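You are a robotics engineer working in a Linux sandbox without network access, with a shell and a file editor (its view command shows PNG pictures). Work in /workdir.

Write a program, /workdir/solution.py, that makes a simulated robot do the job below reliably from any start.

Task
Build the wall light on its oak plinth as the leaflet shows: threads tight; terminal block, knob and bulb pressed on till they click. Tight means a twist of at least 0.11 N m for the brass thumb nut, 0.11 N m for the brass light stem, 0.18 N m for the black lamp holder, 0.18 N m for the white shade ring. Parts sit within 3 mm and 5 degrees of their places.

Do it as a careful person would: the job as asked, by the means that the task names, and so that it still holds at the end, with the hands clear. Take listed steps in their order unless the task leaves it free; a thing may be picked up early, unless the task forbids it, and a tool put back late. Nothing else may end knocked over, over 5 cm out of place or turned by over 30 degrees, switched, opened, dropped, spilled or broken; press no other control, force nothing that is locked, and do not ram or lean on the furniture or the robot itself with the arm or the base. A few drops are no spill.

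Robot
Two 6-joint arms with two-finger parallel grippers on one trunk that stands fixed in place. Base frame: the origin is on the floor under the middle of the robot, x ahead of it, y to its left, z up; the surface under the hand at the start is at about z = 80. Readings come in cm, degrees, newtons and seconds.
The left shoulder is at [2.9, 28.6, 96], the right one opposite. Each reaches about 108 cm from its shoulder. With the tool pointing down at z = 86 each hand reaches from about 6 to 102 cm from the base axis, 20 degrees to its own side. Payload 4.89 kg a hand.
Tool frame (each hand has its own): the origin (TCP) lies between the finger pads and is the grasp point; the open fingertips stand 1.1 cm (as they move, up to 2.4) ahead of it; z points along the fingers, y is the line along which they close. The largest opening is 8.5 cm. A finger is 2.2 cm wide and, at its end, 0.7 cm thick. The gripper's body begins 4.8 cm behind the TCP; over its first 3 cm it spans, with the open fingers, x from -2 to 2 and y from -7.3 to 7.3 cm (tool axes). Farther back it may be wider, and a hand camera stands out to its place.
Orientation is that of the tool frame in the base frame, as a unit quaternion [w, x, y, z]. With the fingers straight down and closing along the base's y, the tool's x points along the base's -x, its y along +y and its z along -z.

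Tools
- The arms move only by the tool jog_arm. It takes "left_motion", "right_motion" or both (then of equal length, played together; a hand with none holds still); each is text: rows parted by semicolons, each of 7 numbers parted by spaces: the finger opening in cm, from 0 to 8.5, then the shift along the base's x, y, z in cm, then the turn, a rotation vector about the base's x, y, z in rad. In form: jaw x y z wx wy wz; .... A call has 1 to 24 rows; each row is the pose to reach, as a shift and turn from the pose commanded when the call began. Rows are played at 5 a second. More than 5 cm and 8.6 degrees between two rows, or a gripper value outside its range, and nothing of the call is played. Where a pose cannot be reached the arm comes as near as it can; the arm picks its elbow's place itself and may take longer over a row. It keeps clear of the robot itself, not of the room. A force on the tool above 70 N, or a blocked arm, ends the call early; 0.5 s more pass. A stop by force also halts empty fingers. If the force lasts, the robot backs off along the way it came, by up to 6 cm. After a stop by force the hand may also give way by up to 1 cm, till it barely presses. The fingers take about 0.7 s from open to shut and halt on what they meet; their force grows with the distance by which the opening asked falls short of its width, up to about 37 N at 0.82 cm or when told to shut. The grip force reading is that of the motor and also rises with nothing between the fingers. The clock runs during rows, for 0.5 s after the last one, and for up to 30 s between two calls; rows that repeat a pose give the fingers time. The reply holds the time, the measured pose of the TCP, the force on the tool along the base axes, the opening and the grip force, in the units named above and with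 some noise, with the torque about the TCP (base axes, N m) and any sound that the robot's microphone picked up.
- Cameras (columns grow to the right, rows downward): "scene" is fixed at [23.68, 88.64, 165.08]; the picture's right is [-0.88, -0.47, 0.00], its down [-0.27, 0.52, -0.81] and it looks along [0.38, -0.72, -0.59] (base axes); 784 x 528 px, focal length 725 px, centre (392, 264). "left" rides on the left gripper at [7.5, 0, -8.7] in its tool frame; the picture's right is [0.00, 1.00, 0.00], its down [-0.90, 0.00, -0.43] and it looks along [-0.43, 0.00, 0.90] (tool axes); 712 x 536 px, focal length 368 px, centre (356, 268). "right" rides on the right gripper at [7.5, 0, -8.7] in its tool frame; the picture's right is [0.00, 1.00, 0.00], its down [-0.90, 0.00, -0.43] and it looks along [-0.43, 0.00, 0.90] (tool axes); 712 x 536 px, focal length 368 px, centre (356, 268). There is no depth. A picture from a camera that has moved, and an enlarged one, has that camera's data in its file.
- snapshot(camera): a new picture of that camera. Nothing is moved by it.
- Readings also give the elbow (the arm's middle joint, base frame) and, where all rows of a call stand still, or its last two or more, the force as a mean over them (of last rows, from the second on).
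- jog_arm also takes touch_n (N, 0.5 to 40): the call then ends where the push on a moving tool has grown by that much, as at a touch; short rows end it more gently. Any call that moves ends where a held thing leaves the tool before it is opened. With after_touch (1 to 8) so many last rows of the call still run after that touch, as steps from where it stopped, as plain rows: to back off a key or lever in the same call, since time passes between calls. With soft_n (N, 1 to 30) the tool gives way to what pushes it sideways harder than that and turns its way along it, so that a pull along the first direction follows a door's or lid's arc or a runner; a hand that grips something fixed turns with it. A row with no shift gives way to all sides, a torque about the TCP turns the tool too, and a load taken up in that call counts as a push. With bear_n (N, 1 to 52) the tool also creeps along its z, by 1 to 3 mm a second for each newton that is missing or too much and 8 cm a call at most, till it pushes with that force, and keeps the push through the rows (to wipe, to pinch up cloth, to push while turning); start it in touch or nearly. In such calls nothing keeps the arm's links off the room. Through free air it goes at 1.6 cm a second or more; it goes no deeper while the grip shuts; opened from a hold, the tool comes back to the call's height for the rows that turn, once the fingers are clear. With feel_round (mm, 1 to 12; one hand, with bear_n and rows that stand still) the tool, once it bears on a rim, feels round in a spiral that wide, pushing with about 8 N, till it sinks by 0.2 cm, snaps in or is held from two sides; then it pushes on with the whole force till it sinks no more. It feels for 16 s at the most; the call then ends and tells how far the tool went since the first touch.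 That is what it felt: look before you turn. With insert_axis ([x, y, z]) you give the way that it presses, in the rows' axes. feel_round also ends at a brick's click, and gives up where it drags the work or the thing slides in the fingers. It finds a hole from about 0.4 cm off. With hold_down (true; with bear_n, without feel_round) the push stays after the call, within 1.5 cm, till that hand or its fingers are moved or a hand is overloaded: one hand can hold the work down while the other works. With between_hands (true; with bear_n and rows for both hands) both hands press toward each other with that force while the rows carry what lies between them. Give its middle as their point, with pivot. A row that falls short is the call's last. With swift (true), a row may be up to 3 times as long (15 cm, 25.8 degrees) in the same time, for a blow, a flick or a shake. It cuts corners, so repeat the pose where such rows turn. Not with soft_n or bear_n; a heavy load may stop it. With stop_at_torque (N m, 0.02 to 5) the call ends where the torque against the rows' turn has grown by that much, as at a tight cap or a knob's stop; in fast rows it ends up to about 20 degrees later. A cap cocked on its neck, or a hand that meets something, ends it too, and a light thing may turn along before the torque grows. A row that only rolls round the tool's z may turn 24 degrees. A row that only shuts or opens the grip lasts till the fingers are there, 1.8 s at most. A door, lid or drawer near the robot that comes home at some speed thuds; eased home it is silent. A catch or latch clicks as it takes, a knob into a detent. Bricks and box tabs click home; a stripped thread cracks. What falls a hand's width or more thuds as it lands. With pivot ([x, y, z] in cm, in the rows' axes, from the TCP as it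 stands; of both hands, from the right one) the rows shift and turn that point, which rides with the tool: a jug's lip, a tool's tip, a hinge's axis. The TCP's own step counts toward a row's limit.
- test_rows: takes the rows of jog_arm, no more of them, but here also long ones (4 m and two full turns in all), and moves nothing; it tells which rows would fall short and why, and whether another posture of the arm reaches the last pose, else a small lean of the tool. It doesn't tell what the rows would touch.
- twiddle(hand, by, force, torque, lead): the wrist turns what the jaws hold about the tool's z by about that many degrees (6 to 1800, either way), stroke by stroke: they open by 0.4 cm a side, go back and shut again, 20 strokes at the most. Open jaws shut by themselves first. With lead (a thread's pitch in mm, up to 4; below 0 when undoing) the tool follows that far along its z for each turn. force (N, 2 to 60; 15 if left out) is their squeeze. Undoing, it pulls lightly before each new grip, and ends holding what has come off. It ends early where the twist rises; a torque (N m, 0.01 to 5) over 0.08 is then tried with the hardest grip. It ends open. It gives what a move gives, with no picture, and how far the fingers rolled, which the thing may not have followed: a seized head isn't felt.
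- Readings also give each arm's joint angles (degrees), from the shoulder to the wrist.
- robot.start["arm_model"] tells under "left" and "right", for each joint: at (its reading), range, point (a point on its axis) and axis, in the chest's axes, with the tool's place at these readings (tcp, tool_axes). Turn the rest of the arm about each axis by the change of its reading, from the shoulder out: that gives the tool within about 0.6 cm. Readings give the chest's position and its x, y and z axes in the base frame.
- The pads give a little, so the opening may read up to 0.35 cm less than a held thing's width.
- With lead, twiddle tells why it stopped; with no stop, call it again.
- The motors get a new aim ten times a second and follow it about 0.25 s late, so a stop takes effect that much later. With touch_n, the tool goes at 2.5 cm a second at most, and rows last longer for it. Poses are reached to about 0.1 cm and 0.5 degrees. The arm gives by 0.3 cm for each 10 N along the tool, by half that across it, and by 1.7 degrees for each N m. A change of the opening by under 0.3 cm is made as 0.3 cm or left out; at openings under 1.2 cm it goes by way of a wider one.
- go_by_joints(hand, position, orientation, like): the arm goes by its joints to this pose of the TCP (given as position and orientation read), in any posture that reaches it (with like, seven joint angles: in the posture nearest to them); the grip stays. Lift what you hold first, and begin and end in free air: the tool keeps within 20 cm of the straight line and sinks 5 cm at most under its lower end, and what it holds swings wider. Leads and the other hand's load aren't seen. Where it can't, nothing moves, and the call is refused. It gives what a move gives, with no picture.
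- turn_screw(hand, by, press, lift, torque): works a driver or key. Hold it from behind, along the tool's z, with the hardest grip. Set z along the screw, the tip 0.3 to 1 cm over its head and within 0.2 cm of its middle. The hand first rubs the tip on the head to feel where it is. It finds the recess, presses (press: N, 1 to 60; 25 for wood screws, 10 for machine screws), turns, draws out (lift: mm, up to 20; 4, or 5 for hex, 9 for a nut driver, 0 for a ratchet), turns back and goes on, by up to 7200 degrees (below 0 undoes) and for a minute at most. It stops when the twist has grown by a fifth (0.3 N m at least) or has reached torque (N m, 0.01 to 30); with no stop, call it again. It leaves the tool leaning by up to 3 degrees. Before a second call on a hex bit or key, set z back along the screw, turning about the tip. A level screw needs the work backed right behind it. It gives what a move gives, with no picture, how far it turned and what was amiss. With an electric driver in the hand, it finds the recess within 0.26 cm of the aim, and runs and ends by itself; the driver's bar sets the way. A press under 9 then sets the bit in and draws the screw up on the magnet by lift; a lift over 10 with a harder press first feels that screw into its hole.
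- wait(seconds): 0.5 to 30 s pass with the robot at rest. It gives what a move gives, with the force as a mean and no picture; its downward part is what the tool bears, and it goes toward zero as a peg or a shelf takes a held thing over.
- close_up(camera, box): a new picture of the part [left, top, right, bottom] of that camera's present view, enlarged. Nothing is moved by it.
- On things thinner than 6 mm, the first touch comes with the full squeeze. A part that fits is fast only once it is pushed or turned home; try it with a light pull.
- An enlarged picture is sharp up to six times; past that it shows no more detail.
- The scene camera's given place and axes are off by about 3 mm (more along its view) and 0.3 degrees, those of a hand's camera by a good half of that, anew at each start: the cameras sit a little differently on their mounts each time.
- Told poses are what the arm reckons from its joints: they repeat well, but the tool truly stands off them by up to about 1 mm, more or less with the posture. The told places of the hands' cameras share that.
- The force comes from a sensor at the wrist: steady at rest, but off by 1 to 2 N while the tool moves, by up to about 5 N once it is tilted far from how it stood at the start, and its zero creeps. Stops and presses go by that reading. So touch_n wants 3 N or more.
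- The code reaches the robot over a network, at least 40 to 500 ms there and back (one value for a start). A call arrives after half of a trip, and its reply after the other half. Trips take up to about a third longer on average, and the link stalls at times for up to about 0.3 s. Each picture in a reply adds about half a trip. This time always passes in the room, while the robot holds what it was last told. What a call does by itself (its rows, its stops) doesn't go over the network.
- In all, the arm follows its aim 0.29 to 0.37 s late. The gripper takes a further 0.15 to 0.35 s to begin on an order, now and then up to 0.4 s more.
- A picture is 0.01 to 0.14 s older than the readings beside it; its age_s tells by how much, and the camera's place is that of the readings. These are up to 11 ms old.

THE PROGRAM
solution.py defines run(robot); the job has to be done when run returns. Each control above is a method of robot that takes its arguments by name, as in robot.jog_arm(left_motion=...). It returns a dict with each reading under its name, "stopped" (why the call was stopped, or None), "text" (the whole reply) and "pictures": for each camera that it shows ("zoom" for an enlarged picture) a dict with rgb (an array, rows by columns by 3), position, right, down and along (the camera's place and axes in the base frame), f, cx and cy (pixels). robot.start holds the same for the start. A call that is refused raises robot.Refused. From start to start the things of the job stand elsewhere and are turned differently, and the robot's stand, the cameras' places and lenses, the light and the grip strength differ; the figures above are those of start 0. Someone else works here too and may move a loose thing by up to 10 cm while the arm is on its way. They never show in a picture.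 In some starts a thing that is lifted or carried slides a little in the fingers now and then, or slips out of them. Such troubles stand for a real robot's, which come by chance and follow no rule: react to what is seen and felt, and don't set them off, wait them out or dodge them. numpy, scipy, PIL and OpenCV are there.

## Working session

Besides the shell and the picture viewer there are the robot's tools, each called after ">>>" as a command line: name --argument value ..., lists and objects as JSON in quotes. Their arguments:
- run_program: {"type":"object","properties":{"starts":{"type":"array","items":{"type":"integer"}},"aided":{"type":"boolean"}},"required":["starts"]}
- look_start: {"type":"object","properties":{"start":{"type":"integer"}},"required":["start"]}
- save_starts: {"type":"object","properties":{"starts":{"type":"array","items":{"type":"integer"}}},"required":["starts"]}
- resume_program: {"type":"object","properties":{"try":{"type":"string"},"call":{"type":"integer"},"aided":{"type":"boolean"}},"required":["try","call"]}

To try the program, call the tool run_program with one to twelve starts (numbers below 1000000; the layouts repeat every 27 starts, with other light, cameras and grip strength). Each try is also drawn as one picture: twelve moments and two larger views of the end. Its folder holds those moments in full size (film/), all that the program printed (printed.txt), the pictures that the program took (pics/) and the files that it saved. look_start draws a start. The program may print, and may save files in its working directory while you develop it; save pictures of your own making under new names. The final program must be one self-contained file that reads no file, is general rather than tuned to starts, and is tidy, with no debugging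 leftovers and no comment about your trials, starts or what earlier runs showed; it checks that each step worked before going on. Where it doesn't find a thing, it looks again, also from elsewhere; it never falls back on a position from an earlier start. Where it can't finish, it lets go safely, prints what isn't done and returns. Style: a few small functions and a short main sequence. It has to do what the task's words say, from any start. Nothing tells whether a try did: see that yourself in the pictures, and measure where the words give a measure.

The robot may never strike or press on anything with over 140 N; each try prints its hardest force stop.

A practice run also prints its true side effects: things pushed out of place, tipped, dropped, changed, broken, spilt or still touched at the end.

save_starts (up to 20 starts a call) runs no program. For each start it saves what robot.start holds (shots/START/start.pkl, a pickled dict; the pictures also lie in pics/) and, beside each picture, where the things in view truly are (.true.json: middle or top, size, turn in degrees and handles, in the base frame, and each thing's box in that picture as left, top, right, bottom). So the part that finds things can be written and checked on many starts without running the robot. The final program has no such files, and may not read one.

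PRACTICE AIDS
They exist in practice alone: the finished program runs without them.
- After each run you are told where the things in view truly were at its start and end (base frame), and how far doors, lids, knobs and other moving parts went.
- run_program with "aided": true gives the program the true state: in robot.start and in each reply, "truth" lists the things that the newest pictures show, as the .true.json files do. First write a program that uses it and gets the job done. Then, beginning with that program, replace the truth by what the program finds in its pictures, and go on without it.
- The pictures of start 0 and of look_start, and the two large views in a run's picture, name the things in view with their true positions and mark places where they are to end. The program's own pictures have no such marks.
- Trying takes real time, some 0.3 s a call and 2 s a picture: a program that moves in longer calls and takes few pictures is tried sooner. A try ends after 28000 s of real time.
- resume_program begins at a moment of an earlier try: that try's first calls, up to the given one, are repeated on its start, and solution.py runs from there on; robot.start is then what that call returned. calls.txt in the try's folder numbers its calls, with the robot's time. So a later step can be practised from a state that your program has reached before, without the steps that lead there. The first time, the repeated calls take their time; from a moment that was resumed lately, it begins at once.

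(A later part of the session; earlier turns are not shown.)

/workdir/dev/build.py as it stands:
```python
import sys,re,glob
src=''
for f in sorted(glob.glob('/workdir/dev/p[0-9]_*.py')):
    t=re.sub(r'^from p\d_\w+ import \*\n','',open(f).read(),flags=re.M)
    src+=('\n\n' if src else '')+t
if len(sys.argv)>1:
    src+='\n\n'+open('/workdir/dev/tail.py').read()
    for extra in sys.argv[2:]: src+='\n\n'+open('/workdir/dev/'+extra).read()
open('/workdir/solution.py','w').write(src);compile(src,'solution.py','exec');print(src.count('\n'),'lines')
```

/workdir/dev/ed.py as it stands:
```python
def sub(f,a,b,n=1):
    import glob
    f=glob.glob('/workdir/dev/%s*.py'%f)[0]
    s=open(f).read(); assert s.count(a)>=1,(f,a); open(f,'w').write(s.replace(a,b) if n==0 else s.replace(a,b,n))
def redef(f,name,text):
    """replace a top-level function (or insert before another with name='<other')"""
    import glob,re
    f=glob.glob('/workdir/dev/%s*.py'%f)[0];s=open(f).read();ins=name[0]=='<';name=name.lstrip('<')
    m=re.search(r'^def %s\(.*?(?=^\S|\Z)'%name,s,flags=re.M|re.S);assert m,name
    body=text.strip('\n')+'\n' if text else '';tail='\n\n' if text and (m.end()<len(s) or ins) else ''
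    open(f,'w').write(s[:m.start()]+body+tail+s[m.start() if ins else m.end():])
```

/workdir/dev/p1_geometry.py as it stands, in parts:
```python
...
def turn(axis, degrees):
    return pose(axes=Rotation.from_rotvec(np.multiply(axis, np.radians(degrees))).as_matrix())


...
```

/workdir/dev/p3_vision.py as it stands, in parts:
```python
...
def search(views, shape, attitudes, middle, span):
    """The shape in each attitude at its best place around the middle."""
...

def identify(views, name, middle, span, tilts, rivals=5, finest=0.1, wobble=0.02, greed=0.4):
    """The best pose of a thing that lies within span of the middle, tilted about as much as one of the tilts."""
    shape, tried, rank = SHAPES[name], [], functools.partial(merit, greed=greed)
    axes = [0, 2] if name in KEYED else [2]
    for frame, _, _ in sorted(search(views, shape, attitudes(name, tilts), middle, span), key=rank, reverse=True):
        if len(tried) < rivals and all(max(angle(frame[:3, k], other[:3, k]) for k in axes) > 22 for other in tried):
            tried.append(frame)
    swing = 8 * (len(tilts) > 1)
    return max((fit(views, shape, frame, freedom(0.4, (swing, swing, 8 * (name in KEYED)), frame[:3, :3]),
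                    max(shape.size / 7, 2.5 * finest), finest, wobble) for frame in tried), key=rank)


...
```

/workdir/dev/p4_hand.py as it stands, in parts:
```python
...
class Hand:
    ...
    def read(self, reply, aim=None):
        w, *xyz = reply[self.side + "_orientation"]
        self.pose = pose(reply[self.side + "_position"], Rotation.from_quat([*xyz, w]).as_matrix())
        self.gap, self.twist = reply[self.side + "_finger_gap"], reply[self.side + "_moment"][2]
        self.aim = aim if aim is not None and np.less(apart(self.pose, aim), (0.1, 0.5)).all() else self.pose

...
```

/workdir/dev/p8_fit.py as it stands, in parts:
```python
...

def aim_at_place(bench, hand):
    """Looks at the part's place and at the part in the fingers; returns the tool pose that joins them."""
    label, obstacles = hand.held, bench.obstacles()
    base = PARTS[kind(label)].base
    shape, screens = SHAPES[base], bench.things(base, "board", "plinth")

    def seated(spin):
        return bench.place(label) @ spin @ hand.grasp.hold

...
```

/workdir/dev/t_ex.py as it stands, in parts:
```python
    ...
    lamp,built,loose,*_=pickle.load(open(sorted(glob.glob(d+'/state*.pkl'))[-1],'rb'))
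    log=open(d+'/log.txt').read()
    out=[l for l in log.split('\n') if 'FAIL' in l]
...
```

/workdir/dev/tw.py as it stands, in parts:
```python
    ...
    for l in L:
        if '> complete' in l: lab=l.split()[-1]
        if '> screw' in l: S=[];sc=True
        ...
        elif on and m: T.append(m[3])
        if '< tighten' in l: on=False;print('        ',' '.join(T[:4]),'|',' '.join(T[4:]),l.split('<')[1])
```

```bash
cd /workdir; python3 dev/build.py dev; cat > dev/lg.py <<'E'
import sys,re,glob,os
# lg.py RUN  -> compact summary per start;  lg.py RUN START from to -> log lines
def clean(l):
    l=re.sub(r"(The |the )?(left|right)?[^|]*joints allow a turn.*","",l) if 0 else l
    l=re.sub(r"np\.float64\(([-\d.e]+)\)",r"\1",l)
    return l
if len(sys.argv)==2:
    for d in sorted(glob.glob('/workdir/runs/%s_*'%sys.argv[1])):
        s=int(d.split('start')[1]);L=open(d+'/log.txt').read().split('\n');o=[]
        for l in L:
            m=re.match(r'#(\d+) t(\d+) r(\d+) (.*)',l)
            if not m:
                if re.search('left the tool|crack|thud|blocked|force on',l): o.append('[%s]'%' '.join(re.findall(r'^  (#\d+)|(left the tool|crack|thud|blocked|force on)',l)[0]+re.findall(r'(left the tool|crack|thud|blocked|force on)',l)[:1][0:1].__class__(re.findall(r'(left the tool|crack|thud|blocked|force on)',l)).__iter__().__class__.__name__[:0].split().__class__().__class__().__len__()*() if 0 else ' '.join([l.split()[0]]+re.findall(r'left the tool|crack|thud|blocked|force on',l))))
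                continue
            n,t,r,x=m.groups()
            if x.startswith('> complete'): o.append('\n   %s #%s t%s:'%(x.split()[2],n,t))
            elif x.startswith('! ') and not o[-1].endswith(x.split(' ',2)[2]+'!'): o.append('#%s %s!'%(n,x[2:]))
            elif x.startswith('grasp'): w=x.split();o.append('%s%s%s'%(w[1][0].upper(),w[3],'' if w[-1]=='True' else '*'))
            elif x.startswith('< lower'): o.append('h'+x.split()[4]+x[x.index('['):].replace(' ',',').replace(',,',',').replace('[,','['))
            elif x.startswith('< tighten'): o.append('T'+x.split()[2][0]+x.split()[4])
            elif x.startswith('< press'): o.append('P'+x.split()[2][0]+x.split()[4])
            elif x.startswith('> survey') and int(n)>3: o.append('SURVEY')
            elif x.startswith('identify') and int(n)>3: o.append('id'+x.split()[4])
            elif x.startswith('fit') and x.split()[2] in('aim_at_place','verify'): o.append(x.split()[2][0]+x.split()[5]+(x[x.index('moved')+6:x.rindex(']')+1].replace(' ',',').replace(',,',',').replace(',,',',').replace('[,','[') if x.split()[2][0]=='a' else '/'+x[x.index('moved')+6:x.rindex(']')].split()[-1]))
            elif x.startswith('end') or 'Traceback' in x: o.append('\n   %s #%s t%s r%s'%(x[:9],n,t,r))
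        print(s,'(layout %d)'%(s%27),' '.join(o))
else:
    d=glob.glob('/workdir/runs/%s_start%s'%(sys.argv[1],sys.argv[2]))[0];a,b=int(sys.argv[3]),int(sys.argv[4])
    for l in open(d+'/log.txt'):
        m=re.match(r'\s*#(\d+) ',l)
        if m and a<=int(m.group(1))<=b and (len(sys.argv)<6 or l[0]=='#'):
            l=re.sub(r"; the commanded pose is now the measured one","",l.rstrip());l=re.sub(r"[Tt]he \w+ (arm|hand)?'?s? ?joints allow a turn.*|[^ ]* ?joints allow a turn.*","",l)
            print(re.sub(r"'insert_axis': \[0, 0, -1\]|', '|'|\(\d+s\) ","",l)[:260])
E
python3 - <<'E'
s=open('/workdir/dev/lg.py').read()
import re
a=s.index("o.append('[%s]'%' '.join(re.findall(r'^  (#");b=s.index("\n",a)
s=s[:a]+"o.append('[%s]'%' '.join([l.split()[0]]+re.findall(r'left the tool|crack|thud|blocked|force on',l)))"+s[b:]
open('/workdir/dev/lg.py','w').write(s)
E
python3 dev/lg.py 014 | head -14
```

```text
1387 lines
1 (layout 1) 
   block #2 t0: id0.57 L0 a0.66[0.09,-0.01,-0.04] [#51 force on force on] h0.22[-0.,,-0.02] PT0.09 v0.64/0.06 
   rose #56 t101: id0.55 L0 a0.69[0.08,-0.01,-0.05] [#70 force on force on] h-0.02[-0.,0.] v0.53/-0.03 
   nut1 #74 t132: id0.83 L0 a0.47[0.,-0.11,0.02] [#88 force on force on] h0.47[-0.01,-0.01] TT-0.00 v0.80/0.01 
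   nut2 #142 t259: id0.80 L0 a0.53[0.11,-0.1,-0.01] [#156 force on force on] h0.43[0.07,0.07] TT-0.01 v0.80/0.02 
   knob #207 t387: id0.67 R0 a0.72[-0.02,0.16,-0.,] [#222 force on force on] h0.15[0.02,-0.05] PT0.04 v0.73/0.03 
   stem #227 t422: id0.61 L80* [#240 force on force on] id0.64 L0 a0.61[0.16,-0.12,-0.03] [#256 force on force on] h0.28[0.07,0.02] TT-0.03 v0.62/-0.04 
   cup #288 t546: id0.74 L0 a0.63[0.04,-0.,-0.08] [#302 force on force on] h0.06[0.04,-0.01] v0.74/0.08 
   holder #306 t574: id0.65 R0 a0.59[0.04,0.15,-0.01] [#321 force on force on] h0.61[0.01,-0.03] TT0.21 v0.68/0.15 
   shade #355 t676: id0.75 R0 #363 pick it slipped out of the fingers! id0.76 R0 #377 pick it slipped out of the fingers! id0.76 R0 #391 pick it slipped out of the fingers! id0.76 R0 #405 pick it slipped out of the fingers! id0.76 R0 a0.56[-0.,-0.,0.18] [#425 force on force on] h-0.06[0.,,-0.05] v0.64/0.04 
   ring #429 t787: id0.60 R0 a0.65[-0.01,-0.05,0.02] [#443 force on force on] h0.66[-0.,,0.01] TT0.16 v0.62/0.07 
   bulb #475 t880: id0.93 R0 a0.55[0.01,0.01,0.,] [#490 force on force on] h0.44[-0.39,0.12] PF0.23 a0.53[-0.01,-0.,-0.,] [#502 force on force on] h0.37[-0.09,0.02] PF-0.97 a0.51[-0.03,-0.,-0.01] h-0.42[-0.,,0.05] PF-0.84 SURVEY #558 note_scene the plinth is not in sight! SURVEY #596 note_scene the plinth is not in sight! SURVEY #634 note_scene the plinth is not in sight! SURVEY #672 note_scene the plinth is not in sight! SURVEY #710 note_scene the plinth is not in sight! SURVEY #748 note_scene the plinth is not in sight! SURVEY #786 note_scene the plinth is not in sight! 
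   end #787 t1339 r2345
16 (layout 16) 
```

>>> run_program --starts '[164,171,181,176]'

```text
start 164: the program ran to its end; ended at 453 s after 201 calls; force stops 0; side effects: none; picture: runs/016_start164/film.png
truly, at the start (base frame, cm): brass cover rose middle [89.6, 21.2, 83.4], turned 84.0 degrees; brass gallery cup middle [78.0, 34.2, 80.6], turned -127.0 degrees; green enamel shade middle [88.8, -21.7, 82.4], turned 100.0 degrees; lever terminal block middle [66.5, 5.2, 81.4], turned 6.0 degrees; brass thumb nut middle [69.9, 9.9, 81.7], turned 97.0 degrees; brass thumb nut middle [66.1, 26.6, 80.8], turned 7.0 degrees; black dimmer knob middle [59.4, -6.6, 80.8], turned 70.0 degrees; brass light stem middle [90.9, 40.4, 80.9], turned -117.0 degrees; black lamp holder middle [70.2, -10.6, 83.1], turned 31.0 degrees; white shade ring middle [67.3, -25.8, 81.5], turned -66.0 degrees; opal globe bulb middle [60.4, -21.2, 81.9], turned -127.0 degrees; oak moulding middle [72.0, -44.0, 84.0], turned -90.0 degrees; oak light plinth middle [81.0, 0.0, 83.9], turned -90.0 degrees; drill driver chuck middle [88.7, 41.0, 100.7], turned to -0.0 degrees (shut 0.0, open 360.0)
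truly, at the end (base frame, cm): brass cover rose middle [81.2, 2.4, 85.6], turned 90.0 degrees; brass gallery cup middle [78.0, 34.2, 80.6], turned -127.0 degrees; green enamel shade middle [88.8, -21.7, 82.4], turned 100.0 degrees; lever terminal block middle [81.1, 2.5, 84.0], turned 90.0 degrees; brass thumb nut middle [81.1, 6.1, 86.5], turned 15.0 degrees; brass thumb nut middle [66.1, 26.6, 80.8], turned 7.0 degrees; black dimmer knob middle [59.4, -6.6, 80.8], turned 70.0 degrees; brass light stem middle [90.9, 40.4, 80.9], turned -117.0 degrees; black lamp holder middle [70.2, -10.6, 83.1], turned 31.0 degrees; white shade ring middle [67.3, -25.8, 81.5], turned -66.0 degrees; opal globe bulb middle [60.4, -21.2, 81.9], turned -127.0 degrees
truly, parts that move: drill driver chuck turns from 0 (shut) to 360 (open) degrees: -0 at the start, -0 to -0 on the way, -0 at the end; drill driver direction switch slides from 0 (shut) to 8 (open) mm: 0 at the start, 0 to 0 on the way, 0 at the end; laser level switch turns from -8 (shut) to 8 (open) degrees: -8 at the start, -8 to -8 on the way, -8 at the end; drill driver trigger slides from 0 (shut) to 8 (open) mm: -0 at the start, -0 to -0 on the way, -0 at the end; drill driver battery release button slides from 0 (shut) to 4 (open) mm: -0 at the start, -0 to -0 on the way, -0 at the end; arbor press lever turns from 0 (shut) to 100 (open) degrees: -0 at the start, -0 to -0 on the way, -0 at the end; glue gun switch turns from -8 (shut) to 8 (open) degrees: -8 at the start, -8 to -8 on the way, -8 at the end; arbor press ram slides from 0 (shut) to 40 (open) mm: -0 at the start, -0 to -0 on the way, -0 at the end
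nut2: there is no room to grip it
nut2: there is no room to grip it
nut2: there is no room to grip it
nut2: there is no room to grip it
nut2: there is no room to grip it
nut2: there is no room to grip it
nut2: there is no room to grip it
nut2: there is no room to grip it
Not done: nut2, knob, stem, cup, holder, shade, ring, bulb

start 171: the program ran to its end; ended at 590 s after 312 calls; force stops 0; side effects: none; picture: runs/016_start171/film.png
truly, at the start (base frame, cm): brass cover rose middle [89.0, 28.2, 83.4], turned -8.0 degrees; brass gallery cup middle [70.9, 28.4, 81.2], turned 179.0 degrees; green enamel shade middle [90.5, -11.5, 82.4], turned -90.0 degrees; lever terminal block middle [74.1, 17.2, 81.6], turned 51.0 degrees; brass thumb nut middle [80.4, 33.8, 81.7], turned 123.0 degrees; brass thumb nut middle [64.4, 36.1, 80.8], turned -72.0 degrees; black dimmer knob middle [74.3, 3.9, 81.7], turned -139.0 degrees; brass light stem middle [85.3, 43.4, 81.2], turned 88.0 degrees; black lamp holder middle [68.5, 0.2, 82.2], turned -65.0 degrees; white shade ring middle [71.3, -23.8, 80.6], turned 178.0 degrees; opal globe bulb middle [65.4, -13.6, 81.9], turned 93.0 degrees; oak moulding middle [77.0, -34.0, 84.0], turned -90.0 degrees; green block battery middle [84.0, -28.0, 80.8], turned -90.0 degrees
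truly, at the end (base frame, cm): brass cover rose middle [86.1, 12.4, 85.6], turned -90.0 degrees; brass gallery cup middle [70.8, 28.4, 81.2], turned 179.0 degrees; green enamel shade middle [90.5, -11.5, 82.4], turned -90.0 degrees; brass thumb nut middle [86.0, 16.1, 86.5], turned 41.0 degrees; brass thumb nut middle [86.0, 8.9, 86.5], turned -155.0 degrees; black dimmer knob middle [86.0, 3.8, 84.3], turned 161.0 degrees; brass light stem middle [85.1, 43.4, 81.1], turned 154.0 degrees; black lamp holder middle [68.5, 0.2, 82.2], turned -65.0 degrees; white shade ring middle [71.3, -23.8, 80.6], turned 178.0 degrees; opal globe bulb middle [65.4, -13.6, 81.9], turned 93.0 degrees
truly, parts that move: drill driver chuck turns from 0 (shut) to 360 (open) degrees: -0 at the start, -0 to -0 on the way, -0 at the end; drill driver trigger slides from 0 (shut) to 8 (open) mm: -0 at the start, -0 to -0 on the way, -0 at the end; drill driver direction switch slides from 0 (shut) to 8 (open) mm: 0 at the start, 0 to 0 on the way, 0 at the end; drill driver battery release button slides from 0 (shut) to 4 (open) mm: -0 at the start, -0 to -0 on the way, -0 at the end; glue gun switch turns from -8 (shut) to 8 (open) degrees: -8 at the start, -8 to -8 on the way, -8 at the end; glue gun trigger slides from 0 (shut) to 12 (open) mm: -0 at the start, -0 to -0 on the way, -0 at the end; arbor press lever turns from 0 (shut) to 100 (open) degrees: -0 at the start, -0 to -0 on the way, -0 at the end; arbor press ram slides from 0 (shut) to 40 (open) mm: -0 at the start, -0 to -0 on the way, -0 at the end
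rose: it is not where it was seen
stem: there is no room to grip it
stem: there is no room to grip it
stem: there is no room to grip it
stem: there is no room to grip it
stem: there is no room to grip it
stem: there is no room to grip it
stem: there is no room to grip it
stem: there is no room to grip it
Not done: stem, cup, holder, shade, ring, bulb

start 181: the program ran to its end; ended at 1392 s after 607 calls; force stops 0; side effects: none; picture: runs/016_start181/film.png
truly, at the start (base frame, cm): brass cover rose middle [84.6, 14.3, 83.4], turned 9.0 degrees; brass gallery cup middle [79.1, 27.3, 81.2], turned 28.0 degrees; green enamel shade middle [90.5, -26.5, 82.4], turned -90.0 degrees; lever terminal block middle [69.6, 10.9, 80.9], turned 96.0 degrees; brass thumb nut middle [76.0, 15.0, 81.7], turned -90.0 degrees; brass thumb nut middle [62.4, 23.4, 80.8], turned -1.0 degrees; black dimmer knob middle [71.4, -10.6, 81.5], turned 13.0 degrees; brass light stem middle [87.9, 23.3, 81.8], turned -179.0 degrees; black lamp holder middle [74.0, -3.9, 83.1], turned -33.0 degrees; white shade ring middle [63.2, -32.4, 80.6], turned -47.0 degrees; opal globe bulb middle [68.7, -22.5, 81.9], turned 77.0 degrees; oak moulding middle [77.0, -49.0, 84.0], turned -90.0 degrees; green block battery middle [84.0, -43.0, 80.8], turned -90.0 degrees; smoke detector test button middle [89.8, -48.0, 83.4], slid to -0.0 (shut 0.0, open 0.4); grey block battery middle [94.0, -48.0, 83.9], turned -90.0 degrees; smoke detector middle [92.0, -48.0, 81.5], turned -90.0 degrees
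truly, at the end (base frame, cm): brass cover rose middle [86.3, -2.5, 85.6], turned -90.0 degrees; brass gallery cup middle [86.3, -2.5, 93.3], turned 104.0 degrees; green enamel shade middle [86.3, -2.4, 96.8], turned -31.0 degrees; lever terminal block middle [86.2, -2.5, 84.0], turned -90.0 degrees; brass thumb nut middle [86.2, 1.1, 86.5], turned -173.0 degrees; brass thumb nut middle [86.2, -6.1, 86.5], turned 5.0 degrees; black dimmer knob middle [86.2, -11.2, 84.3], turned 70.0 degrees; brass light stem middle [86.3, -2.5, 90.5], turned 60.0 degrees; black lamp holder middle [86.3, -2.5, 95.0], turned -52.0 degrees; white shade ring middle [86.3, -2.5, 96.1], turned -44.0 degrees; opal globe bulb middle [86.3, -2.5, 99.3], turned -165.0 degrees
truly, parts that move: smoke detector test button slides from 0 (shut) to 4 (open) mm: -0 at the start, -0 to -0 on the way, -0 at the end; drill driver chuck turns from 0 (shut) to 360 (open) degrees: -0 at the start, -0 to -0 on the way, -0 at the end; drill driver battery release button slides from 0 (shut) to 4 (open) mm: -0 at the start, -0 to -0 on the way, -0 at the end; drill driver trigger slides from 0 (shut) to 8 (open) mm: -0 at the start, -0 to -0 on the way, -0 at the end; arbor press ram slides from 0 (shut) to 40 (open) mm: -0 at the start, -0 to -0 on the way, -0 at the end; glue gun switch turns from -8 (shut) to 8 (open) degrees: -8 at the start, -8 to -8 on the way, -8 at the end; arbor press lever turns from 0 (shut) to 100 (open) degrees: -0 at the start, -0 to -0 on the way, -0 at the end; glue gun trigger slides from 0 (shut) to 12 (open) mm: -0 at the start, -0 to -0 on the way, -0 at the end
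The wall light is built.

start 176: the program ran to its end; ended at 626 s after 317 calls; force stops 2, the hardest at 442 N; side effects: pressed on main bench with the arm or base; picture: runs/016_start176/film.png
truly, at the start (base frame, cm): brass cover rose middle [91.5, 13.5, 83.4], turned -90.0 degrees; brass gallery cup middle [75.4, 15.2, 81.5], turned -153.0 degrees; green enamel shade middle [90.5, -26.5, 82.4], turned -90.0 degrees; lever terminal block middle [77.9, 7.9, 81.6], turned -117.0 degrees; brass thumb nut middle [93.5, 22.8, 81.7], turned -7.0 degrees; brass thumb nut middle [76.9, 25.3, 81.7], turned -15.0 degrees; black dimmer knob middle [70.6, -7.3, 81.3], turned -143.0 degrees; brass light stem middle [87.8, 27.0, 81.5], turned 27.0 degrees; black lamp holder middle [68.4, -1.4, 81.9], turned -85.0 degrees; white shade ring middle [68.5, -39.8, 80.6], turned 0.0 degrees; opal globe bulb middle [76.5, -25.2, 84.1], turned -90.0 degrees; oak moulding middle [77.0, -49.0, 84.0], turned -90.0 degrees
truly, at the end (base frame, cm): brass cover rose middle [86.1, -2.6, 85.6], turned -90.0 degrees; brass gallery cup middle [76.2, 15.9, 81.5], turned -151.0 degrees; green enamel shade middle [90.5, -26.6, 82.4], turned -90.0 degrees; brass thumb nut middle [86.1, 1.1, 86.5], turned -89.0 degrees; brass thumb nut middle [71.3, 10.3, 80.8], turned -179.0 degrees; black dimmer knob middle [70.6, -7.3, 81.3], turned -143.0 degrees; brass light stem middle [87.8, 27.0, 81.5], turned 31.0 degrees; black lamp holder middle [68.4, -1.4, 81.9], turned -85.0 degrees; white shade ring middle [68.5, -39.8, 80.6], turned 0.0 degrees; opal globe bulb middle [76.5, -25.2, 84.1], turned -90.0 degrees
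truly, parts that move: drill driver chuck turns from 0 (shut) to 360 (open) degrees: -0 at the start, -0 to -0 on the way, -0 at the end; drill driver battery release button slides from 0 (shut) to 4 (open) mm: -0 at the start, -0 to -0 on the way, -0 at the end; drill driver trigger slides from 0 (shut) to 8 (open) mm: -0 at the start, -0 to -0 on the way, -0 at the end; arbor press lever turns from 0 (shut) to 100 (open) degrees: -0 at the start, -0 to -0 on the way, -0 at the end; arbor press ram slides from 0 (shut) to 40 (open) mm: -0 at the start, -0 to -0 on the way, -0 at the end; glue gun switch turns from -8 (shut) to 8 (open) degrees: -8 at the start, -8 to -8 on the way, -8 at the end; smoke detector test button slides from 0 (shut) to 4 (open) mm: -0 at the start, -0 to -0 on the way, -0 at the end; glue gun trigger slides from 0 (shut) to 12 (open) mm: -0 at the start, -0 to -0 on the way, -0 at the end
rose: it is not where it was seen
nut2: it slipped out of the fingers
nut2: the arm was stopped on its way
nut2: the arm was stopped on its way
nut2: the arm was stopped on its way
nut2: it slipped out of the fingers
nut2: the fingers did not find it
nut2: the fingers did not find it
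nut2: the fingers did not find it
Not done: nut2, knob, stem, cup, holder, shade, ring, bulb
```

```bash
cd /workdir; sed -i 's/|blocked|force on/|blocked|above 70|too high/g' dev/lg.py; python3 dev/lg.py 016; python3 dev/lg.py 016 176 165 260 | cut -c1-250 | grep -v "fit .*check_hold" | head -120
```

```text
164 (layout 2) 
   block #2 t0: id0.66 L0 a0.55[0.05,-0.05,0.07] h0.21[0.14,-0.06] PT0.06 v0.62/0.12 
   rose #57 t139: id0.52 L0 a0.68[0.03,0.12,0.08] h-0.06[-0.05,-0.08] v0.46/-0. 
   nut1 #75 t179: id0.79 L0 a0.39[0.1,-0.05,-0.05] h0.48[0.01,0.02] TT-0.07 v0.77/0.01 
   nut2 #139 t334: id0.38 #144 best_grasp there is no room to grip it! id0.38 #152 best_grasp there is no room to grip it! id0.39 #160 best_grasp there is no room to grip it! id0.38 #168 best_grasp there is no room to grip it! id0.38 #176 best_grasp there is no room to grip it! id0.39 #184 best_grasp there is no room to grip it! id0.37 #192 best_grasp there is no room to grip it! id0.38 #200 best_grasp there is no room to grip it! 
   end #201 t452 r759
171 (layout 9) 
   block #2 t0: id0.60 L0 a0.60[-0.01,-0.13,0.02] h0.17[0.04,-0.03] PT0.03 v0.66/0.1 
   rose #56 t110: id0.05 #60 examine it is not where it was seen! id0.52 L0 a0.58[0.06,0.02,0.,] h-0.06[-0.03,-0.06] v0.50/-0.07 
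   nut1 #82 t157: id0.80 L0 a0.39[0.,-0.04,-0.04] h0.41[0.04,0.05] TT-0.03 v0.82/-0.05 
   nut2 #155 t305: id0.80 L0 a0.54[0.05,-0.08,-0.07] h0.42[0.06,0.14] TT0.01 v0.77/-0.04 
   knob #232 t464: id0.63 L0 a0.76[-0.07,0.15,-0.,] h0.01[-0.02,-0.,] PT-0.14 v0.72/-0.11 
   stem #251 t498: id0.69 #255 best_grasp there is no room to grip it! id0.59 #263 best_grasp there is no room to grip it! id0.62 #271 best_grasp there is no room to grip it! id0.59 #279 best_grasp there is no room to grip it! id0.57 #287 best_grasp there is no room to grip it! id0.60 #295 best_grasp there is no room to grip it! id0.60 #303 best_grasp there is no room to grip it! id0.56 #311 best_grasp there is no room to grip it! 
   end #312 t590 r1143
176 (layout 14) 
   block #2 t0: id0.59 R0 a0.60[0.04,-0.02,0.02] h0.21[0.02,0.04] PT0.09 v0.67/0.11 
   rose #55 t96: id0.06 #60 examine it is not where it was seen! id0.60 L0* id0.59 R0 a0.62[0.02,0.01,0.01] h-0.04[-0.05,-0.03] v0.51/-0.02 
   nut1 #97 t171: id0.85 L-10 a0.53[0.02,0.01,0.,] h0.48[0.04,0.03] TF0.37 TT0.48 v0.80/0.01 
   nut2 #221 t443: id0.84 L0* [#230 left the tool left the tool] #230 set_down it slipped out of the fingers! id0.73 R70* #253 examine the arm was stopped on its way! [#255 blocked blocked] #255 find_again the arm was stopped on its way! id0.77 R-90* [#269 left the tool left the tool] #269 pick it slipped out of the fingers! id0.79 R-90* #286 pick the fingers did not find it! id0.79 R-90* [#299 left the tool left the tool] #301 pick the fingers did not find it! id0.79 R-90* [#314 left the tool left the tool] #316 pick the fingers did not find it! 
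   end #317 t626 r1120
181 (layout 19) 
   block #2 t0: id0.56 R70* id0.64 R0 a0.54[-0.05,0.08,0.05] h0.32[0.,,-0.01] PT0.21 v0.67/0.13 
   rose #69 t128: id0.61 L0* id0.53 R0 a0.61[0.11,0.08,0.07] h0.05[-0.03,-0.06] v0.53/0.03 
   nut1 #103 t196: id0.83 L-10 a0.55[-0.09,-0.17,-0.04] h0.43[0.01,0.06] TT0.01 v0.83/-0.02 
   nut2 #217 t464: id0.78 R0 a0.44[0.24,0.15,0.03] h0.48[-0.02,0.07] TT0.08 v0.81/0.01 
   knob #284 t603: id0.74 R0 a0.74[-0.05,0.01,0.04] h0.17[-0.05,-0.01] PT-0.04 v0.71/-0.03 
   stem #305 t639: id0.68 L80* id0.62 L-10 a0.53[-0.05,-0.19,-0.05] h0.40[-0.,,0.07] TT0.28 v0.75/0.07 
   cup #403 t871: id0.71 L-10 a0.54[-0.01,-0.04,-0.04] h-0.08[-0.04,-0.02] v0.73/-0.06 
   holder #421 t904: id0.57 R-10 a0.56[0.11,0.18,-0.02] h0.38[0.01,-0.03] TT0.12 v0.60/-0.02 
   shade #500 t1116: id0.66 R0 a0.45[-0.09,0.03,-0.04] h-0.46[0.1,-0.3] v0.51/-0.05 
   ring #519 t1166: id0.57 R-10 a0.54[0.1,0.02,-0.02] h0.69[-0.02,0.03] TT0.34 v0.57/0.09 
   bulb #584 t1344: id0.68 R-10 a0.53[0.03,0.07,-0.02] h0.14[0.,0.] PT0.01 v0.74/0.08 
   end #607 t1392 r2746
  #165 t316 l n1 [0.00 0.00 0.00 0.00 0.00 0.00 0.00]  -> p[85.94, 0.6, 89.18] tilt10.1 j6 90 gap1.59 g42 F[-0.4, 0.3, 0.9] M[-0.01, 0.09, 0.09]  
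  #166 t322 l n24 [0.00 0.23 0.82 -0.04 0.00 0.00 3.11] {stop_at_torque: 0.08} -> p[86.14, 1.42, 89.15] tilt10.3 j6 -98 gap1.59 g42 F[-1.7, -2.5, 0.5] M[0.3, 0.1, -0.04]  
  #167 t322 l n2 [0.00 0.06 -0.02 -0.00 -0.00 -0.00 -0.14] {stop_at_torque: 0.08} -> p[86.21, 1.42, 89.14] tilt10.3 j6 -106 gap1.59 g42 F[1.9, -2.2, -0.6] M[0.24, 0.2, 0.0]  
  #168 t324 l n1 [2.40 0.00 0.00 0.00 0.00 0.00 0.00]  -> p[86.21, 1.42, 89.14] tilt10.3 j6 -106 gap2.43 g0 F[1.3, -2.1, -0.5] M[0.29, 0.15, -0.02]  
  #169 t329 l n24 [2.40 -0.50 -0.70 0.00 -0.00 -0.00 3.14]  -> p[85.75, 0.71, 89.08] tilt10.2 j6 80 gap2.43 g0 F[0.3, 0.3, 1.3] M[-0.07, 0.05, 0.04]  
  #170 t331 l n3 [2.40 0.11 -0.06 0.00 -0.00 -0.00 0.28]  -> p[85.76, 0.73, 89.05] tilt10.2 j6 96 gap2.43 g0 F[0.2, 0.0, 0.6] M[-0.02, 0.02, 0.06]  
  #171 t332 l n3 [2.40 0.12 -0.05 0.09 -0.00 0.00 -0.10]  -> p[85.95, 0.61, 89.21] tilt9.9 j6 90 gap2.43 g0 F[0.3, 0.0, 0.7] M[-0.01, 0.05, 0.06]  
  #172 t333 l n1 [0.00 0.00 0.00 0.00 0.00 0.00 0.00]  -> p[85.93, 0.62, 89.21] tilt9.9 j6 90 gap1.57 g42 F[-0.2, 0.6, 1.0] M[-0.01, 0.06, 0.05]  
  #173 t339 l n24 [0.00 0.24 0.80 -0.04 0.00 0.00 3.11] {stop_at_torque: 0.08} -> p[86.15, 1.42, 89.17] tilt9.9 j6 -98 gap1.57 g42 F[0.4, -1.8, -0.4] M[0.2, 0.08, 0.02]  
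  #174 t340 l n2 [0.00 0.06 -0.02 -0.00 0.00 -0.00 -0.14] {stop_at_torque: 0.08} -> p[86.19, 1.41, 89.17] tilt10.0 j6 -106 gap1.57 g42 F[1.2, -2.4, 0.1] M[0.27, 0.07, -0.04]  
  #175 t342 l n1 [2.40 0.00 0.00 0.00 0.00 0.00 0.00]  -> p[86.19, 1.41, 89.17] tilt9.9 j6 -106 gap2.43 g0 F[0.9, -1.9, 0.0] M[0.26, 0.09, -0.04]  
  #176 t347 l n24 [2.40 -0.52 -0.68 0.00 0.00 0.00 3.14]  -> p[85.71, 0.73, 89.11] tilt10.3 j6 80 gap2.43 g0 F[1.1, 0.4, 1.5] M[-0.09, 0.19, 0.08]  
  #177 t349 l n3 [2.40 0.13 -0.08 0.06 -0.01 0.00 0.28]  -> p[85.81, 0.69, 89.18] tilt9.5 j6 96 gap2.43 g0 F[0.6, -0.7, 1.0] M[0.09, 0.09, 0.03]  
  #178 t350 l n3 [2.40 0.07 -0.01 -0.01 0.01 -0.00 -0.10]  -> p[85.97, 0.63, 89.25] tilt10.0 j6 90 gap2.43 g0 F[0.4, 0.3, 0.6] M[-0.05, 0.06, 0.04]  
  #179 t352 l n1 [0.00 0.00 0.00 0.00 0.00 0.00 0.00]  -> p[85.93, 0.65, 89.24] tilt10.0 j6 90 gap1.59 g42 F[-1.8, 0.9, 1.0] M[-0.06, 0.06, 0.06]  
  #180 t359 l n24 [0.00 0.28 0.79 -0.04 0.00 0.00 3.11] {stop_at_torque: 0.08} -> p[86.25, 1.42, 89.18] tilt10.0 j6 -98 gap1.59 g42 F[2.8, -2.2, -0.6] M[0.27, 0.12, -0.02]  
  #181 t360 l n2 [0.00 0.06 -0.02 -0.00 0.00 -0.00 -0.14] {stop_at_torque: 0.08} -> p[86.27, 1.41, 89.18] tilt10.0 j6 -106 gap1.59 g42 F[1.9, -2.0, 0.3] M[0.2, 0.14, -0.02]  
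  #182 t361 l n1 [2.40 0.00 0.00 0.00 0.00 0.00 0.00]  -> p[86.27, 1.41, 89.18] tilt10.0 j6 -106 gap2.35 g0 F[1.3, -1.4, -0.1] M[0.19, 0.16, -0.04]  
  #183 t366 l n24 [2.40 -0.43 -0.72 0.00 -0.00 0.00 3.13]  -> p[85.84, 0.69, 89.16] tilt10.2 j6 80 gap2.35 g0 F[-0.2, 0.6, 0.9] M[-0.1, -0.01, 0.04]  
  #184 t368 l n3 [2.40 0.11 -0.05 0.00 0.00 0.00 0.28]  -> p[85.82, 0.68, 89.11] tilt10.3 j6 96 gap2.35 g0 F[0.5, -0.4, 1.3] M[0.05, 0.07, 0.05]  
  #185 t370 l n3 [2.40 0.06 0.00 0.07 -0.01 0.00 -0.10]  -> p[86.06, 0.63, 89.28] tilt9.8 j6 90 gap2.35 g0 F[0.8, 0.0, 0.7] M[-0.01, 0.12, 0.05]  
  #186 t371 l n1 [0.00 0.00 0.00 0.00 0.00 0.00 0.00]  -> p[85.98, 0.67, 89.33] tilt10.0 j6 90 gap1.59 g42 F[-2.1, 1.3, 1.1] M[0.0, 0.17, 0.07]  
  #187 t376 l n24 [0.00 0.24 0.80 -0.04 0.00 -0.00 3.11] {stop_at_torque: 0.08} -> p[86.21, 1.43, 89.31] tilt9.9 j6 -98 gap1.59 g42 F[2.8, -1.9, 2.9] M[0.22, 0.26, -0.02]  
  #188 t377 l n2 [0.00 0.06 -0.02 -0.00 0.00 -0.00 -0.14] {stop_at_torque: 0.08} -> p[86.26, 1.41, 89.31] tilt9.9 j6 -106 gap1.59 g42 F[3.4, -1.9, 2.8] M[0.17, 0.24, -0.03]  
  #189 t378 l n1 [2.40 0.00 0.00 0.00 0.00 0.00 0.00]  -> p[86.25, 1.4, 89.18] tilt9.9 j6 -106 gap2.48 g0 F[1.7, -1.8, 0.1] M[0.24, 0.21, -0.05]  
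  #190 t384 l n24 [2.40 -0.38 -0.73 0.00 0.00 0.00 -3.14]  -> p[85.94, 0.68, 89.23] tilt9.7 j6 80 gap2.48 g0 F[0.4, 0.3, 1.2] M[-0.05, 0.06, 0.05]  
  #191 t385 l n3 [2.40 0.11 -0.04 0.00 0.00 0.00 0.28]  -> p[85.93, 0.68, 89.19] tilt9.7 j6 96 gap2.48 g0 F[0.0, 0.2, 0.5] M[-0.03, 0.01, 0.02]  
  #192 t387 l n3 [2.40 -0.05 0.00 0.12 0.01 0.00 -0.10]  -> p[86.0, 0.64, 89.31] tilt10.2 j6 90 gap2.48 g0 F[0.4, -0.1, 0.4] M[0.02, 0.08, 0.05]  
  #193 t388 l n1 [0.00 0.00 0.00 0.00 0.00 0.00 0.00]  -> p[85.95, 0.66, 89.31] tilt10.2 j6 90 gap1.59 g42 F[-0.6, 0.8, 0.6] M[0.01, 0.13, 0.08]  
  #194 t393 l n24 [0.00 0.17 0.86 -0.04 0.00 0.00 3.11] {stop_at_torque: 0.08} -> p[86.13, 1.46, 89.27] tilt10.1 j6 -98 gap1.59 g42 F[0.0, -2.4, 0.2] M[0.2, 0.12, 0.0]  
  #195 t394 l n2 [0.00 0.06 -0.02 -0.00 0.00 -0.00 -0.14] {stop_at_torque: 0.08} -> p[86.22, 1.44, 89.27] tilt10.2 j6 -106 gap1.59 g41 F[2.7, -1.5, 0.1] M[0.16, 0.12, -0.01]  
  #196 t396 l n1 [2.40 0.00 0.00 0.00 0.00 0.00 0.00]  -> p[86.22, 1.45, 89.27] tilt10.2 j6 -106 gap2.43 g0 F[1.3, -1.2, 0.0] M[0.17, 0.15, -0.03]  
  #197 t401 l n24 [2.40 -0.42 -0.82 0.00 0.00 0.00 3.14]  -> p[85.75, 0.66, 89.27] tilt10.1 j6 80 gap2.43 g0 F[0.8, 0.7, 1.3] M[-0.12, 0.14, 0.04]  
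  #198 t403 l n3 [2.40 0.12 -0.04 0.00 -0.00 -0.00 0.28]  -> p[85.73, 0.67, 89.24] tilt10.1 j6 96 gap2.43 g0 F[0.0, -0.2, 1.0] M[0.01, -0.01, 0.05]  
  #199 t404 l n3 [2.40 0.15 0.01 0.03 -0.00 0.00 -0.10]  -> p[86.11, 0.63, 89.31] tilt10.0 j6 90 gap2.43 g0 F[0.2, 0.1, 1.3] M[-0.05, 0.04, 0.03]  
  #200 t405 l n1 [0.00 0.00 0.00 0.00 0.00 0.00 0.00]  -> p[85.96, 0.67, 89.38] tilt10.1 j6 90 gap1.57 g42 F[-2.7, 1.3, 2.1] M[0.02, 0.15, 0.06]  
  #201 t411 l n24 [0.00 0.25 0.80 -0.04 -0.00 -0.00 3.11] {stop_at_torque: 0.08} -> p[86.29, 1.47, 89.33] tilt10.1 j6 -98 gap1.57 g42 F[-1.7, 0.8, 2.5] M[0.18, 0.16, -0.01]  
  #202 t412 l n2 [0.00 0.06 -0.02 -0.00 0.00 -0.00 -0.14] {stop_at_torque: 0.08} -> p[86.34, 1.44, 89.33] tilt10.0 j6 -106 gap1.57 g42 F[0.9, -0.9, 2.2] M[0.13, 0.12, -0.01]  
  #203 t414 l n1 [2.40 0.00 0.00 0.00 0.00 0.00 0.00]  -> p[86.36, 1.4, 89.29] tilt10.0 j6 -106 gap2.43 g0 F[1.3, -1.5, 0.4] M[0.22, 0.17, -0.04]  
  #204 t419 l n24 [2.40 -0.37 -0.81 0.00 -0.00 0.00 3.14]  -> p[85.95, 0.56, 89.31] tilt10.1 j6 80 gap2.43 g0 F[0.2, 1.1, 0.7] M[-0.15, 0.04, 0.03]  
  #205 t420 l n3 [2.40 0.12 -0.04 0.00 0.00 0.00 0.28]  -> p[85.99, 0.64, 89.28] tilt10.0 j6 93 gap2.43 g0 F[0.3, 0.8, 1.2] M[-0.12, 0.03, 0.04]  
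  #206 t422 l n3 [2.40 -0.11 0.04 0.03 -0.00 -0.00 -0.06]  -> p[85.81, 0.7, 89.26] tilt10.0 j6 90 gap2.43 g0 F[0.3, 1.0, 1.2] M[-0.15, 0.06, 0.05]  
  #207 t423 l n1 [0.00 0.00 0.00 0.00 0.00 0.00 0.00]  -> p[85.85, 0.68, 89.31] tilt10.1 j6 90 gap1.59 g42 F[2.6, -0.4, 2.0] M[-0.14, 0.04, 0.02]  
  #208 t426 l n24 [0.00 0.24 0.78 -0.04 0.00 0.00 3.11] {stop_at_torque: 0.08} -> p[85.59, 1.11, 89.3] tilt10.1 j6 15 gap1.59 g43 F[0.4, -1.3, -0.1] M[0.05, 0.07, 0.05] stopped in row 11 (left hand): the torque grew by the amount asked 
#208 t426 r841 > tighten left
  #209 t427 l n1 [2.40 0.00 0.00 0.00 0.00 0.00 0.00]  -> p[85.59, 1.11, 89.3] tilt10.1 j6 15 gap2.43 g0 F[0.8, -0.2, -0.1] M[0.03, 0.1, 0.07]  
  #210 t431 l n12 [2.40 0.29 -0.43 0.00 0.00 0.00 1.31]  -> p[85.79, 0.7, 89.3] tilt10.1 j6 93 gap2.43 g0 F[0.6, 0.7, 0.9] M[-0.12, 0.1, 0.07]  
  #211 t432 l n3 [2.40 0.01 0.00 0.00 -0.00 0.00 -0.04]  -> p[85.84, 0.73, 89.34] tilt10.1 j6 90 gap2.43 g0 F[0.5, 1.0, 0.5] M[-0.15, 0.08, 0.04]  
  #212 t433 l n1 [0.00 0.00 0.00 0.00 0.00 0.00 0.00]  -> p[85.91, 0.7, 89.34] tilt10.2 j6 90 gap1.57 g42 F[1.9, 1.0, 0.8] M[-0.17, 0.04, 0.06]  
  #213 t434 l n3 [0.00 -0.04 0.02 0.00 0.00 -0.00 -0.09]  -> p[85.88, 0.72, 89.34] tilt10.2 j6 85 gap1.57 g42 F[0.7, 0.6, 1.4] M[-0.12, 0.02, 0.12]  
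  #214 t436 l n3 [0.00 -0.03 0.02 0.00 -0.00 -0.00 -0.09]  -> p[85.84, 0.74, 89.33] tilt9.9 j6 80 gap1.57 g42 F[0.6, 1.0, 3.0] M[-0.16, 0.0, 0.13]  
  #215 t437 l n3 [0.00 -0.03 0.02 0.00 0.00 0.00 -0.09]  -> p[85.81, 0.76, 89.33] tilt9.9 j6 75 gap1.57 g42 F[0.5, 0.8, 4.6] M[-0.13, 0.06, 0.14]  
  #216 t438 l n3 [0.00 -0.03 0.03 0.00 -0.00 -0.00 -0.09]  -> p[85.77, 0.78, 89.34] tilt10.0 j6 70 gap1.57 g42 F[0.5, 0.9, 1.6] M[-0.1, 0.07, 0.16]  
  #217 t440 l n3 [0.00 -0.03 0.03 0.00 -0.00 0.00 -0.09]  -> p[85.75, 0.81, 89.34] tilt9.9 j6 64 gap1.57 g42 F[0.7, 0.7, 0.6] M[-0.09, -0.01, 0.22]  
  #218 t441 l n3 [0.00 -0.02 0.03 0.00 -0.00 0.00 -0.09]  -> p[85.72, 0.84, 89.34] tilt10.0 j6 59 gap1.59 g42 F[0.3, 0.1, 0.5] M[-0.07, -0.02, 0.27]  
#218 t441 r875 < tighten True height 0.48 off [ 0.03 -0.02]
#218 t441 r875 > let_go left
  #219 t442 l n1 [2.60 0.00 0.00 0.00 0.00 0.00 0.00]  -> p[85.72, 0.84, 89.34] tilt10.0 j6 59 gap2.65 g0 F[0.1, 0.2, 0.6] M[-0.04, 0.01, 0.06]  
  #220 t443 l n4 [2.60 -0.34 -0.27 2.44 0.00 0.00 0.00]  -> p[85.38, 0.59, 91.7] tilt10.0 j6 60 gap2.59 g0 F[0.7, 0.8, 0.9] M[-0.12, 0.12, 0.06]  
#220 t443 r879 > verify left nut1
#221 t443 r880 fit 25 verify nut score 0.80 len 11.4 p[86.03  1.11 85.71] tilt 0.4 dir -128 yaw 90.0 moved [-0.    0.04  0.01] 0.4 deg
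#221 t443 r880 > complete nut2
#221 t443 r880 > examine left nut2
  #222 t446 l n8 [8.50 -6.29 22.06 -5.52 -0.06 0.17 -0.67]  -> p[79.04, 22.64, 86.21] tilt0.1 j6 5 gap8.53 g0 F[1.0, 0.5, 0.1] M[-0.05, 0.13, 0.03]  
  #224 t448 l n4 [8.50 0.00 5.40 0.00 0.00 0.00 0.00]  -> p[79.11, 28.03, 86.2] tilt0.1 j6 1 gap8.53 g0 F[0.8, -0.2, 0.2] M[0.05, 0.08, 0.03]  
#225 t448 r889 identify 26 nut score 0.84 len 22.8 p[76.91 25.28 80.92] tilt 0.4 dir -88 yaw -0.0 mid [76.91 25.28 81.77]
#225 t448 r889 fit 27 settle nut score 0.83 len 22.8 p[76.91 25.27 80.9 ] tilt 0.0 dir 0 yaw -0.0 moved [ 0. -0.  0.] 0.0 deg
#225 t448 r889 seen p[76.91 25.27 80.9 ] tilt 0.0 dir 0 yaw -0.0
#225 t448 r889 > pick nut2
#225 t448 r889 > best_grasp nut2
#225 t448 r889 grasp left incline 0 width 1.6 shallow False open 3.2 direct False
  #226 t450 l n3 [3.20 -2.16 -2.74 0.29 0.00 0.00 -0.00]  -> p[76.9, 25.27, 86.48] tilt0.3 j6 3 gap3.16 g0 F[0.9, -0.2, 0.8] M[0.04, 0.12, 0.02]  
  #227 t452 l n7 [3.20 0.00 0.00 -2.60 0.00 0.00 0.00] {touch_n: 6} -> p[76.91, 25.29, 83.91] tilt0.3 j6 3 gap3.16 g0 F[0.9, -0.7, 0.6] M[0.12, 0.12, 0.03]  
  #228 t453 l n1 [0.00 0.00 0.00 0.00 0.00 0.00 0.00]  -> p[76.91, 25.29, 83.89] tilt0.3 j6 3 gap1.59 g41 F[0.9, -0.6, 0.5] M[0.1, 0.11, 0.03]  
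  #229 t455 l n5 [0.00 0.00 0.00 3.60 0.00 0.00 0.00]  -> p[76.94, 25.3, 87.48] tilt0.3 j6 3 gap1.59 g42 F[0.7, -0.7, -0.4] M[0.09, 0.08, 0.04]  
#229 t455 r899 > set_down left
  #230 t458 l n12 [0.00 -13.88 -14.54 -2.50 0.00 0.00 -0.35]  -> p[63.03, 10.71, 85.02] tilt0.1 j6 -3 gap0.00 g34 F[0.7, 0.0, 0.3] M[0.01, 0.07, 0.05] stopped in row 12 (left hand): the held thing left the tool 
#230 t458 r905 ! set_down it slipped out of the fingers
#230 t458 r905 > free_hands
#230 t458 r905 > let_go left
  #231 t459 l n1 [2.60 0.00 0.00 0.00 0.00 0.00 0.00]  -> p[63.03, 10.7, 85.03] tilt0.1 j6 -3 gap2.59 g0 F[0.7, -0.2, 0.4] M[0.04, 0.06, 0.05]  
  #232 t461 l n4 [2.60 -0.00 -0.01 2.60 0.00 0.00 0.00]  -> p[63.02, 10.71, 87.59] tilt0.1 j6 -3 gap2.59 g0 F[0.8, -1.0, 0.4] M[0.16, 0.12, 0.03]  
#232 t461 r908 > find_again nut2
  #233 t463 l n7 [8.50 -5.40 -2.69 17.88 -0.00 0.00 0.35]  -> p[57.63, 8.0, 105.52] tilt0.2 j6 21 gap8.53 g0 F[0.6, -0.3, 0.1] M[0.04, 0.06, 0.04]  
  #235 t465 l n4 [8.50 0.00 5.40 0.00 0.00 0.00 0.00]  -> p[57.65, 13.37, 105.49] tilt0.2 j6 16 gap8.53 g0 F[0.7, -0.7, 0.4] M[0.11, 0.09, 0.05]  
#236 t465 r916 > examine right nut2
  #237 t468 l n10 [8.50 -17.63 26.58 8.50 0.00 0.00 0.00]  -> p[39.95, 39.95, 114.01] tilt0.2 j6 -20 gap8.53 g0 F[0.4, -0.1, 0.4] M[0.02, 0.05, 0.03]  
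  #238 t472 r n16 [8.50 27.74 48.89 -27.96 -0.01 0.00 0.52]  -> p[67.66, 8.92, 86.01] tilt0.4 j6 0 gap8.53 g0 F[-0.4, 0.3, 1.2] M[-0.04, -0.06, 0.02]  
  #240 t473 r n4 [8.50 -2.70 4.68 0.00 0.00 0.00 0.00]  -> p[64.96, 13.58, 86.06] tilt0.2 j6 4 gap8.53 g0 F[-0.1, -0.2, 0.4] M[0.05, -0.04, 0.02]  
#241 t473 r928 identify 28 nut score 0.73 len 21.5 p[63.99 10.47 80.7 ] tilt 89.7 dir -20 yaw -22.5 mid [64.79 10.18 80.71]
#241 t473 r928 seen p[63.99 10.47 80.7 ] tilt 89.7 dir -20 yaw 160.1
#241 t473 r928 > pick nut2
#241 t473 r928 > best_grasp nut2
#241 t473 r929 grasp right incline 70 width 1.6 shallow False open 3.2 direct False
  #242 t481 r n24 [3.20 1.71 -4.13 -0.90 0.43 0.04 2.24]  -> p[66.67, 9.46, 85.13] tilt19.6 j6 -136 gap3.21 g0 F[0.7, 0.1, 1.2] M[-0.01, 0.02, 0.05]  
  #243 t481 r n1 [3.20 0.00 0.00 0.00 0.00 0.00 0.00]  -> p[66.67, 9.46, 85.15] tilt19.6 j6 -136 gap3.21 g0 F[0.6, 0.1, 1.1] M[-0.02, 0.03, 0.05]  
  #244 t483 r n6 [3.20 -0.79 0.29 -2.35 0.00 0.00 0.00] {touch_n: 6} -> p[65.88, 9.73, 82.78] tilt19.6 j6 -135 gap3.21 g0 F[-0.4, -0.3, 1.7] M[0.03, -0.13, 0.0]  
  #245 t484 r n1 [0.00 0.00 0.00 0.00 0.00 0.00 0.00]  -> p[65.88, 9.73, 82.79] tilt19.6 j6 -135 gap1.59 g42 F[-0.1, -0.3, 2.1] M[0.03, -0.1, 0.01]  
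  #246 t486 r n5 [0.00 0.79 -0.29 3.35 0.00 0.00 0.00]  -> p[66.71, 9.44, 86.15] tilt19.6 j6 -136 gap1.59 g42 F[-0.1, 0.0, 1.1] M[-0.01, -0.06, 0.0]  
#246 t486 r944 > set_down right
  #247 t491 r n18 [0.00 -5.21 2.56 -2.14 -0.78 -1.36 -0.28]  -> p[61.47, 12.07, 84.01] tilt70.1 j6 -87 gap1.59 g42 F[1.1, 1.3, -0.9] M[-0.13, -0.06, -0.17]  
  #249 t492 r n5 [0.00 0.02 -0.02 -1.13 -0.00 0.02 0.00] {touch_n: 4} -> p[61.52, 11.99, 82.88] tilt69.2 j6 -87 gap1.59 g41 F[1.8, 1.6, -0.7] M[-0.14, 0.01, -0.25]  
  #250 t495 r n11 [0.00 0.00 0.00 -1.60 0.00 0.00 0.00] {touch_n: 3} -> p[61.51, 12.0, 82.08] tilt69.2 j6 -87 gap1.59 g42 F[1.5, 1.2, -0.4] M[-0.14, -0.06, -0.15] stopped in row 8 (right hand): the force on the tool changed by as much as was asked; t
#250 t495 r960 > let_go right
  #251 t496 r n1 [2.60 0.00 0.00 0.00 0.00 0.00 0.00]  -> p[61.51, 12.0, 82.07] tilt69.2 j6 -87 gap2.59 g0 F[1.6, 1.0, -0.2] M[-0.09, 0.02, -0.18]  
  #252 t497 r n4 [2.60 -1.78 1.51 0.89 0.00 0.00 0.00]  -> p[59.76, 13.51, 82.96] tilt69.3 j6 -82 gap2.59 g0 F[1.0, 0.2, -0.6] M[-0.07, -0.05, -0.07]  
#252 t497 r963 > examine right nut2
  #253 t500 r n24 [8.50 6.54 -4.10 2.55 1.39 -0.13 -1.66]  -> p[64.98, 12.64, 85.31] tilt73.7 j6 -104 gap5.16 g0 F[165.0, 102.5, -75.6] M[1.54, -7.12, -8.22] stopped in row 4 (right hand): the force on the tool passed its limit at 261 N (the readings
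#253 t500 r967 ! examine the arm was stopped on its way
#253 t500 r967 > free_hands
#253 t500 r967 > find_again nut2
  #254 t501 r n20 [8.50 -24.98 -52.64 28.69 1.55 -0.10 -1.88]  -> p[83.19, 6.86, 95.56] tilt79.6 j6 -74 gap3.32 g0 F[98.2, -35.7, 32.4] M[0.5, 0.73, 0.22] stopped in row 1 (right hand): the force on the tool passed its limit at 442 N (the readings ar
#254 t501 r969 ! find_again the arm was stopped on its way
#254 t501 r969 > free_hands
#254 t501 r969 > find_again nut2
  #255 t504 r n17 [8.50 -43.19 -46.86 18.44 1.50 0.08 -1.23]  -> p[80.17, 9.9, 90.42] tilt84.5 j6 -64 gap7.75 g0 F[115.1, -19.5, 30.0] M[0.05, -3.04, -3.16] stopped in row 1 (right hand): the arm was blocked 
#255 t504 r973 ! find_again the arm was stopped on its way
#255 t504 r973 > free_hands
#255 t504 r973 > find_again nut2
  #256 t510 r n18 [8.50 -40.17 -49.90 23.58 1.51 0.35 -0.95]  -> p[41.2, -39.47, 111.46] tilt1.8 j6 -22 gap8.53 g0 F[-0.4, 0.0, 0.3] M[0.01, -0.05, 0.03]  
```

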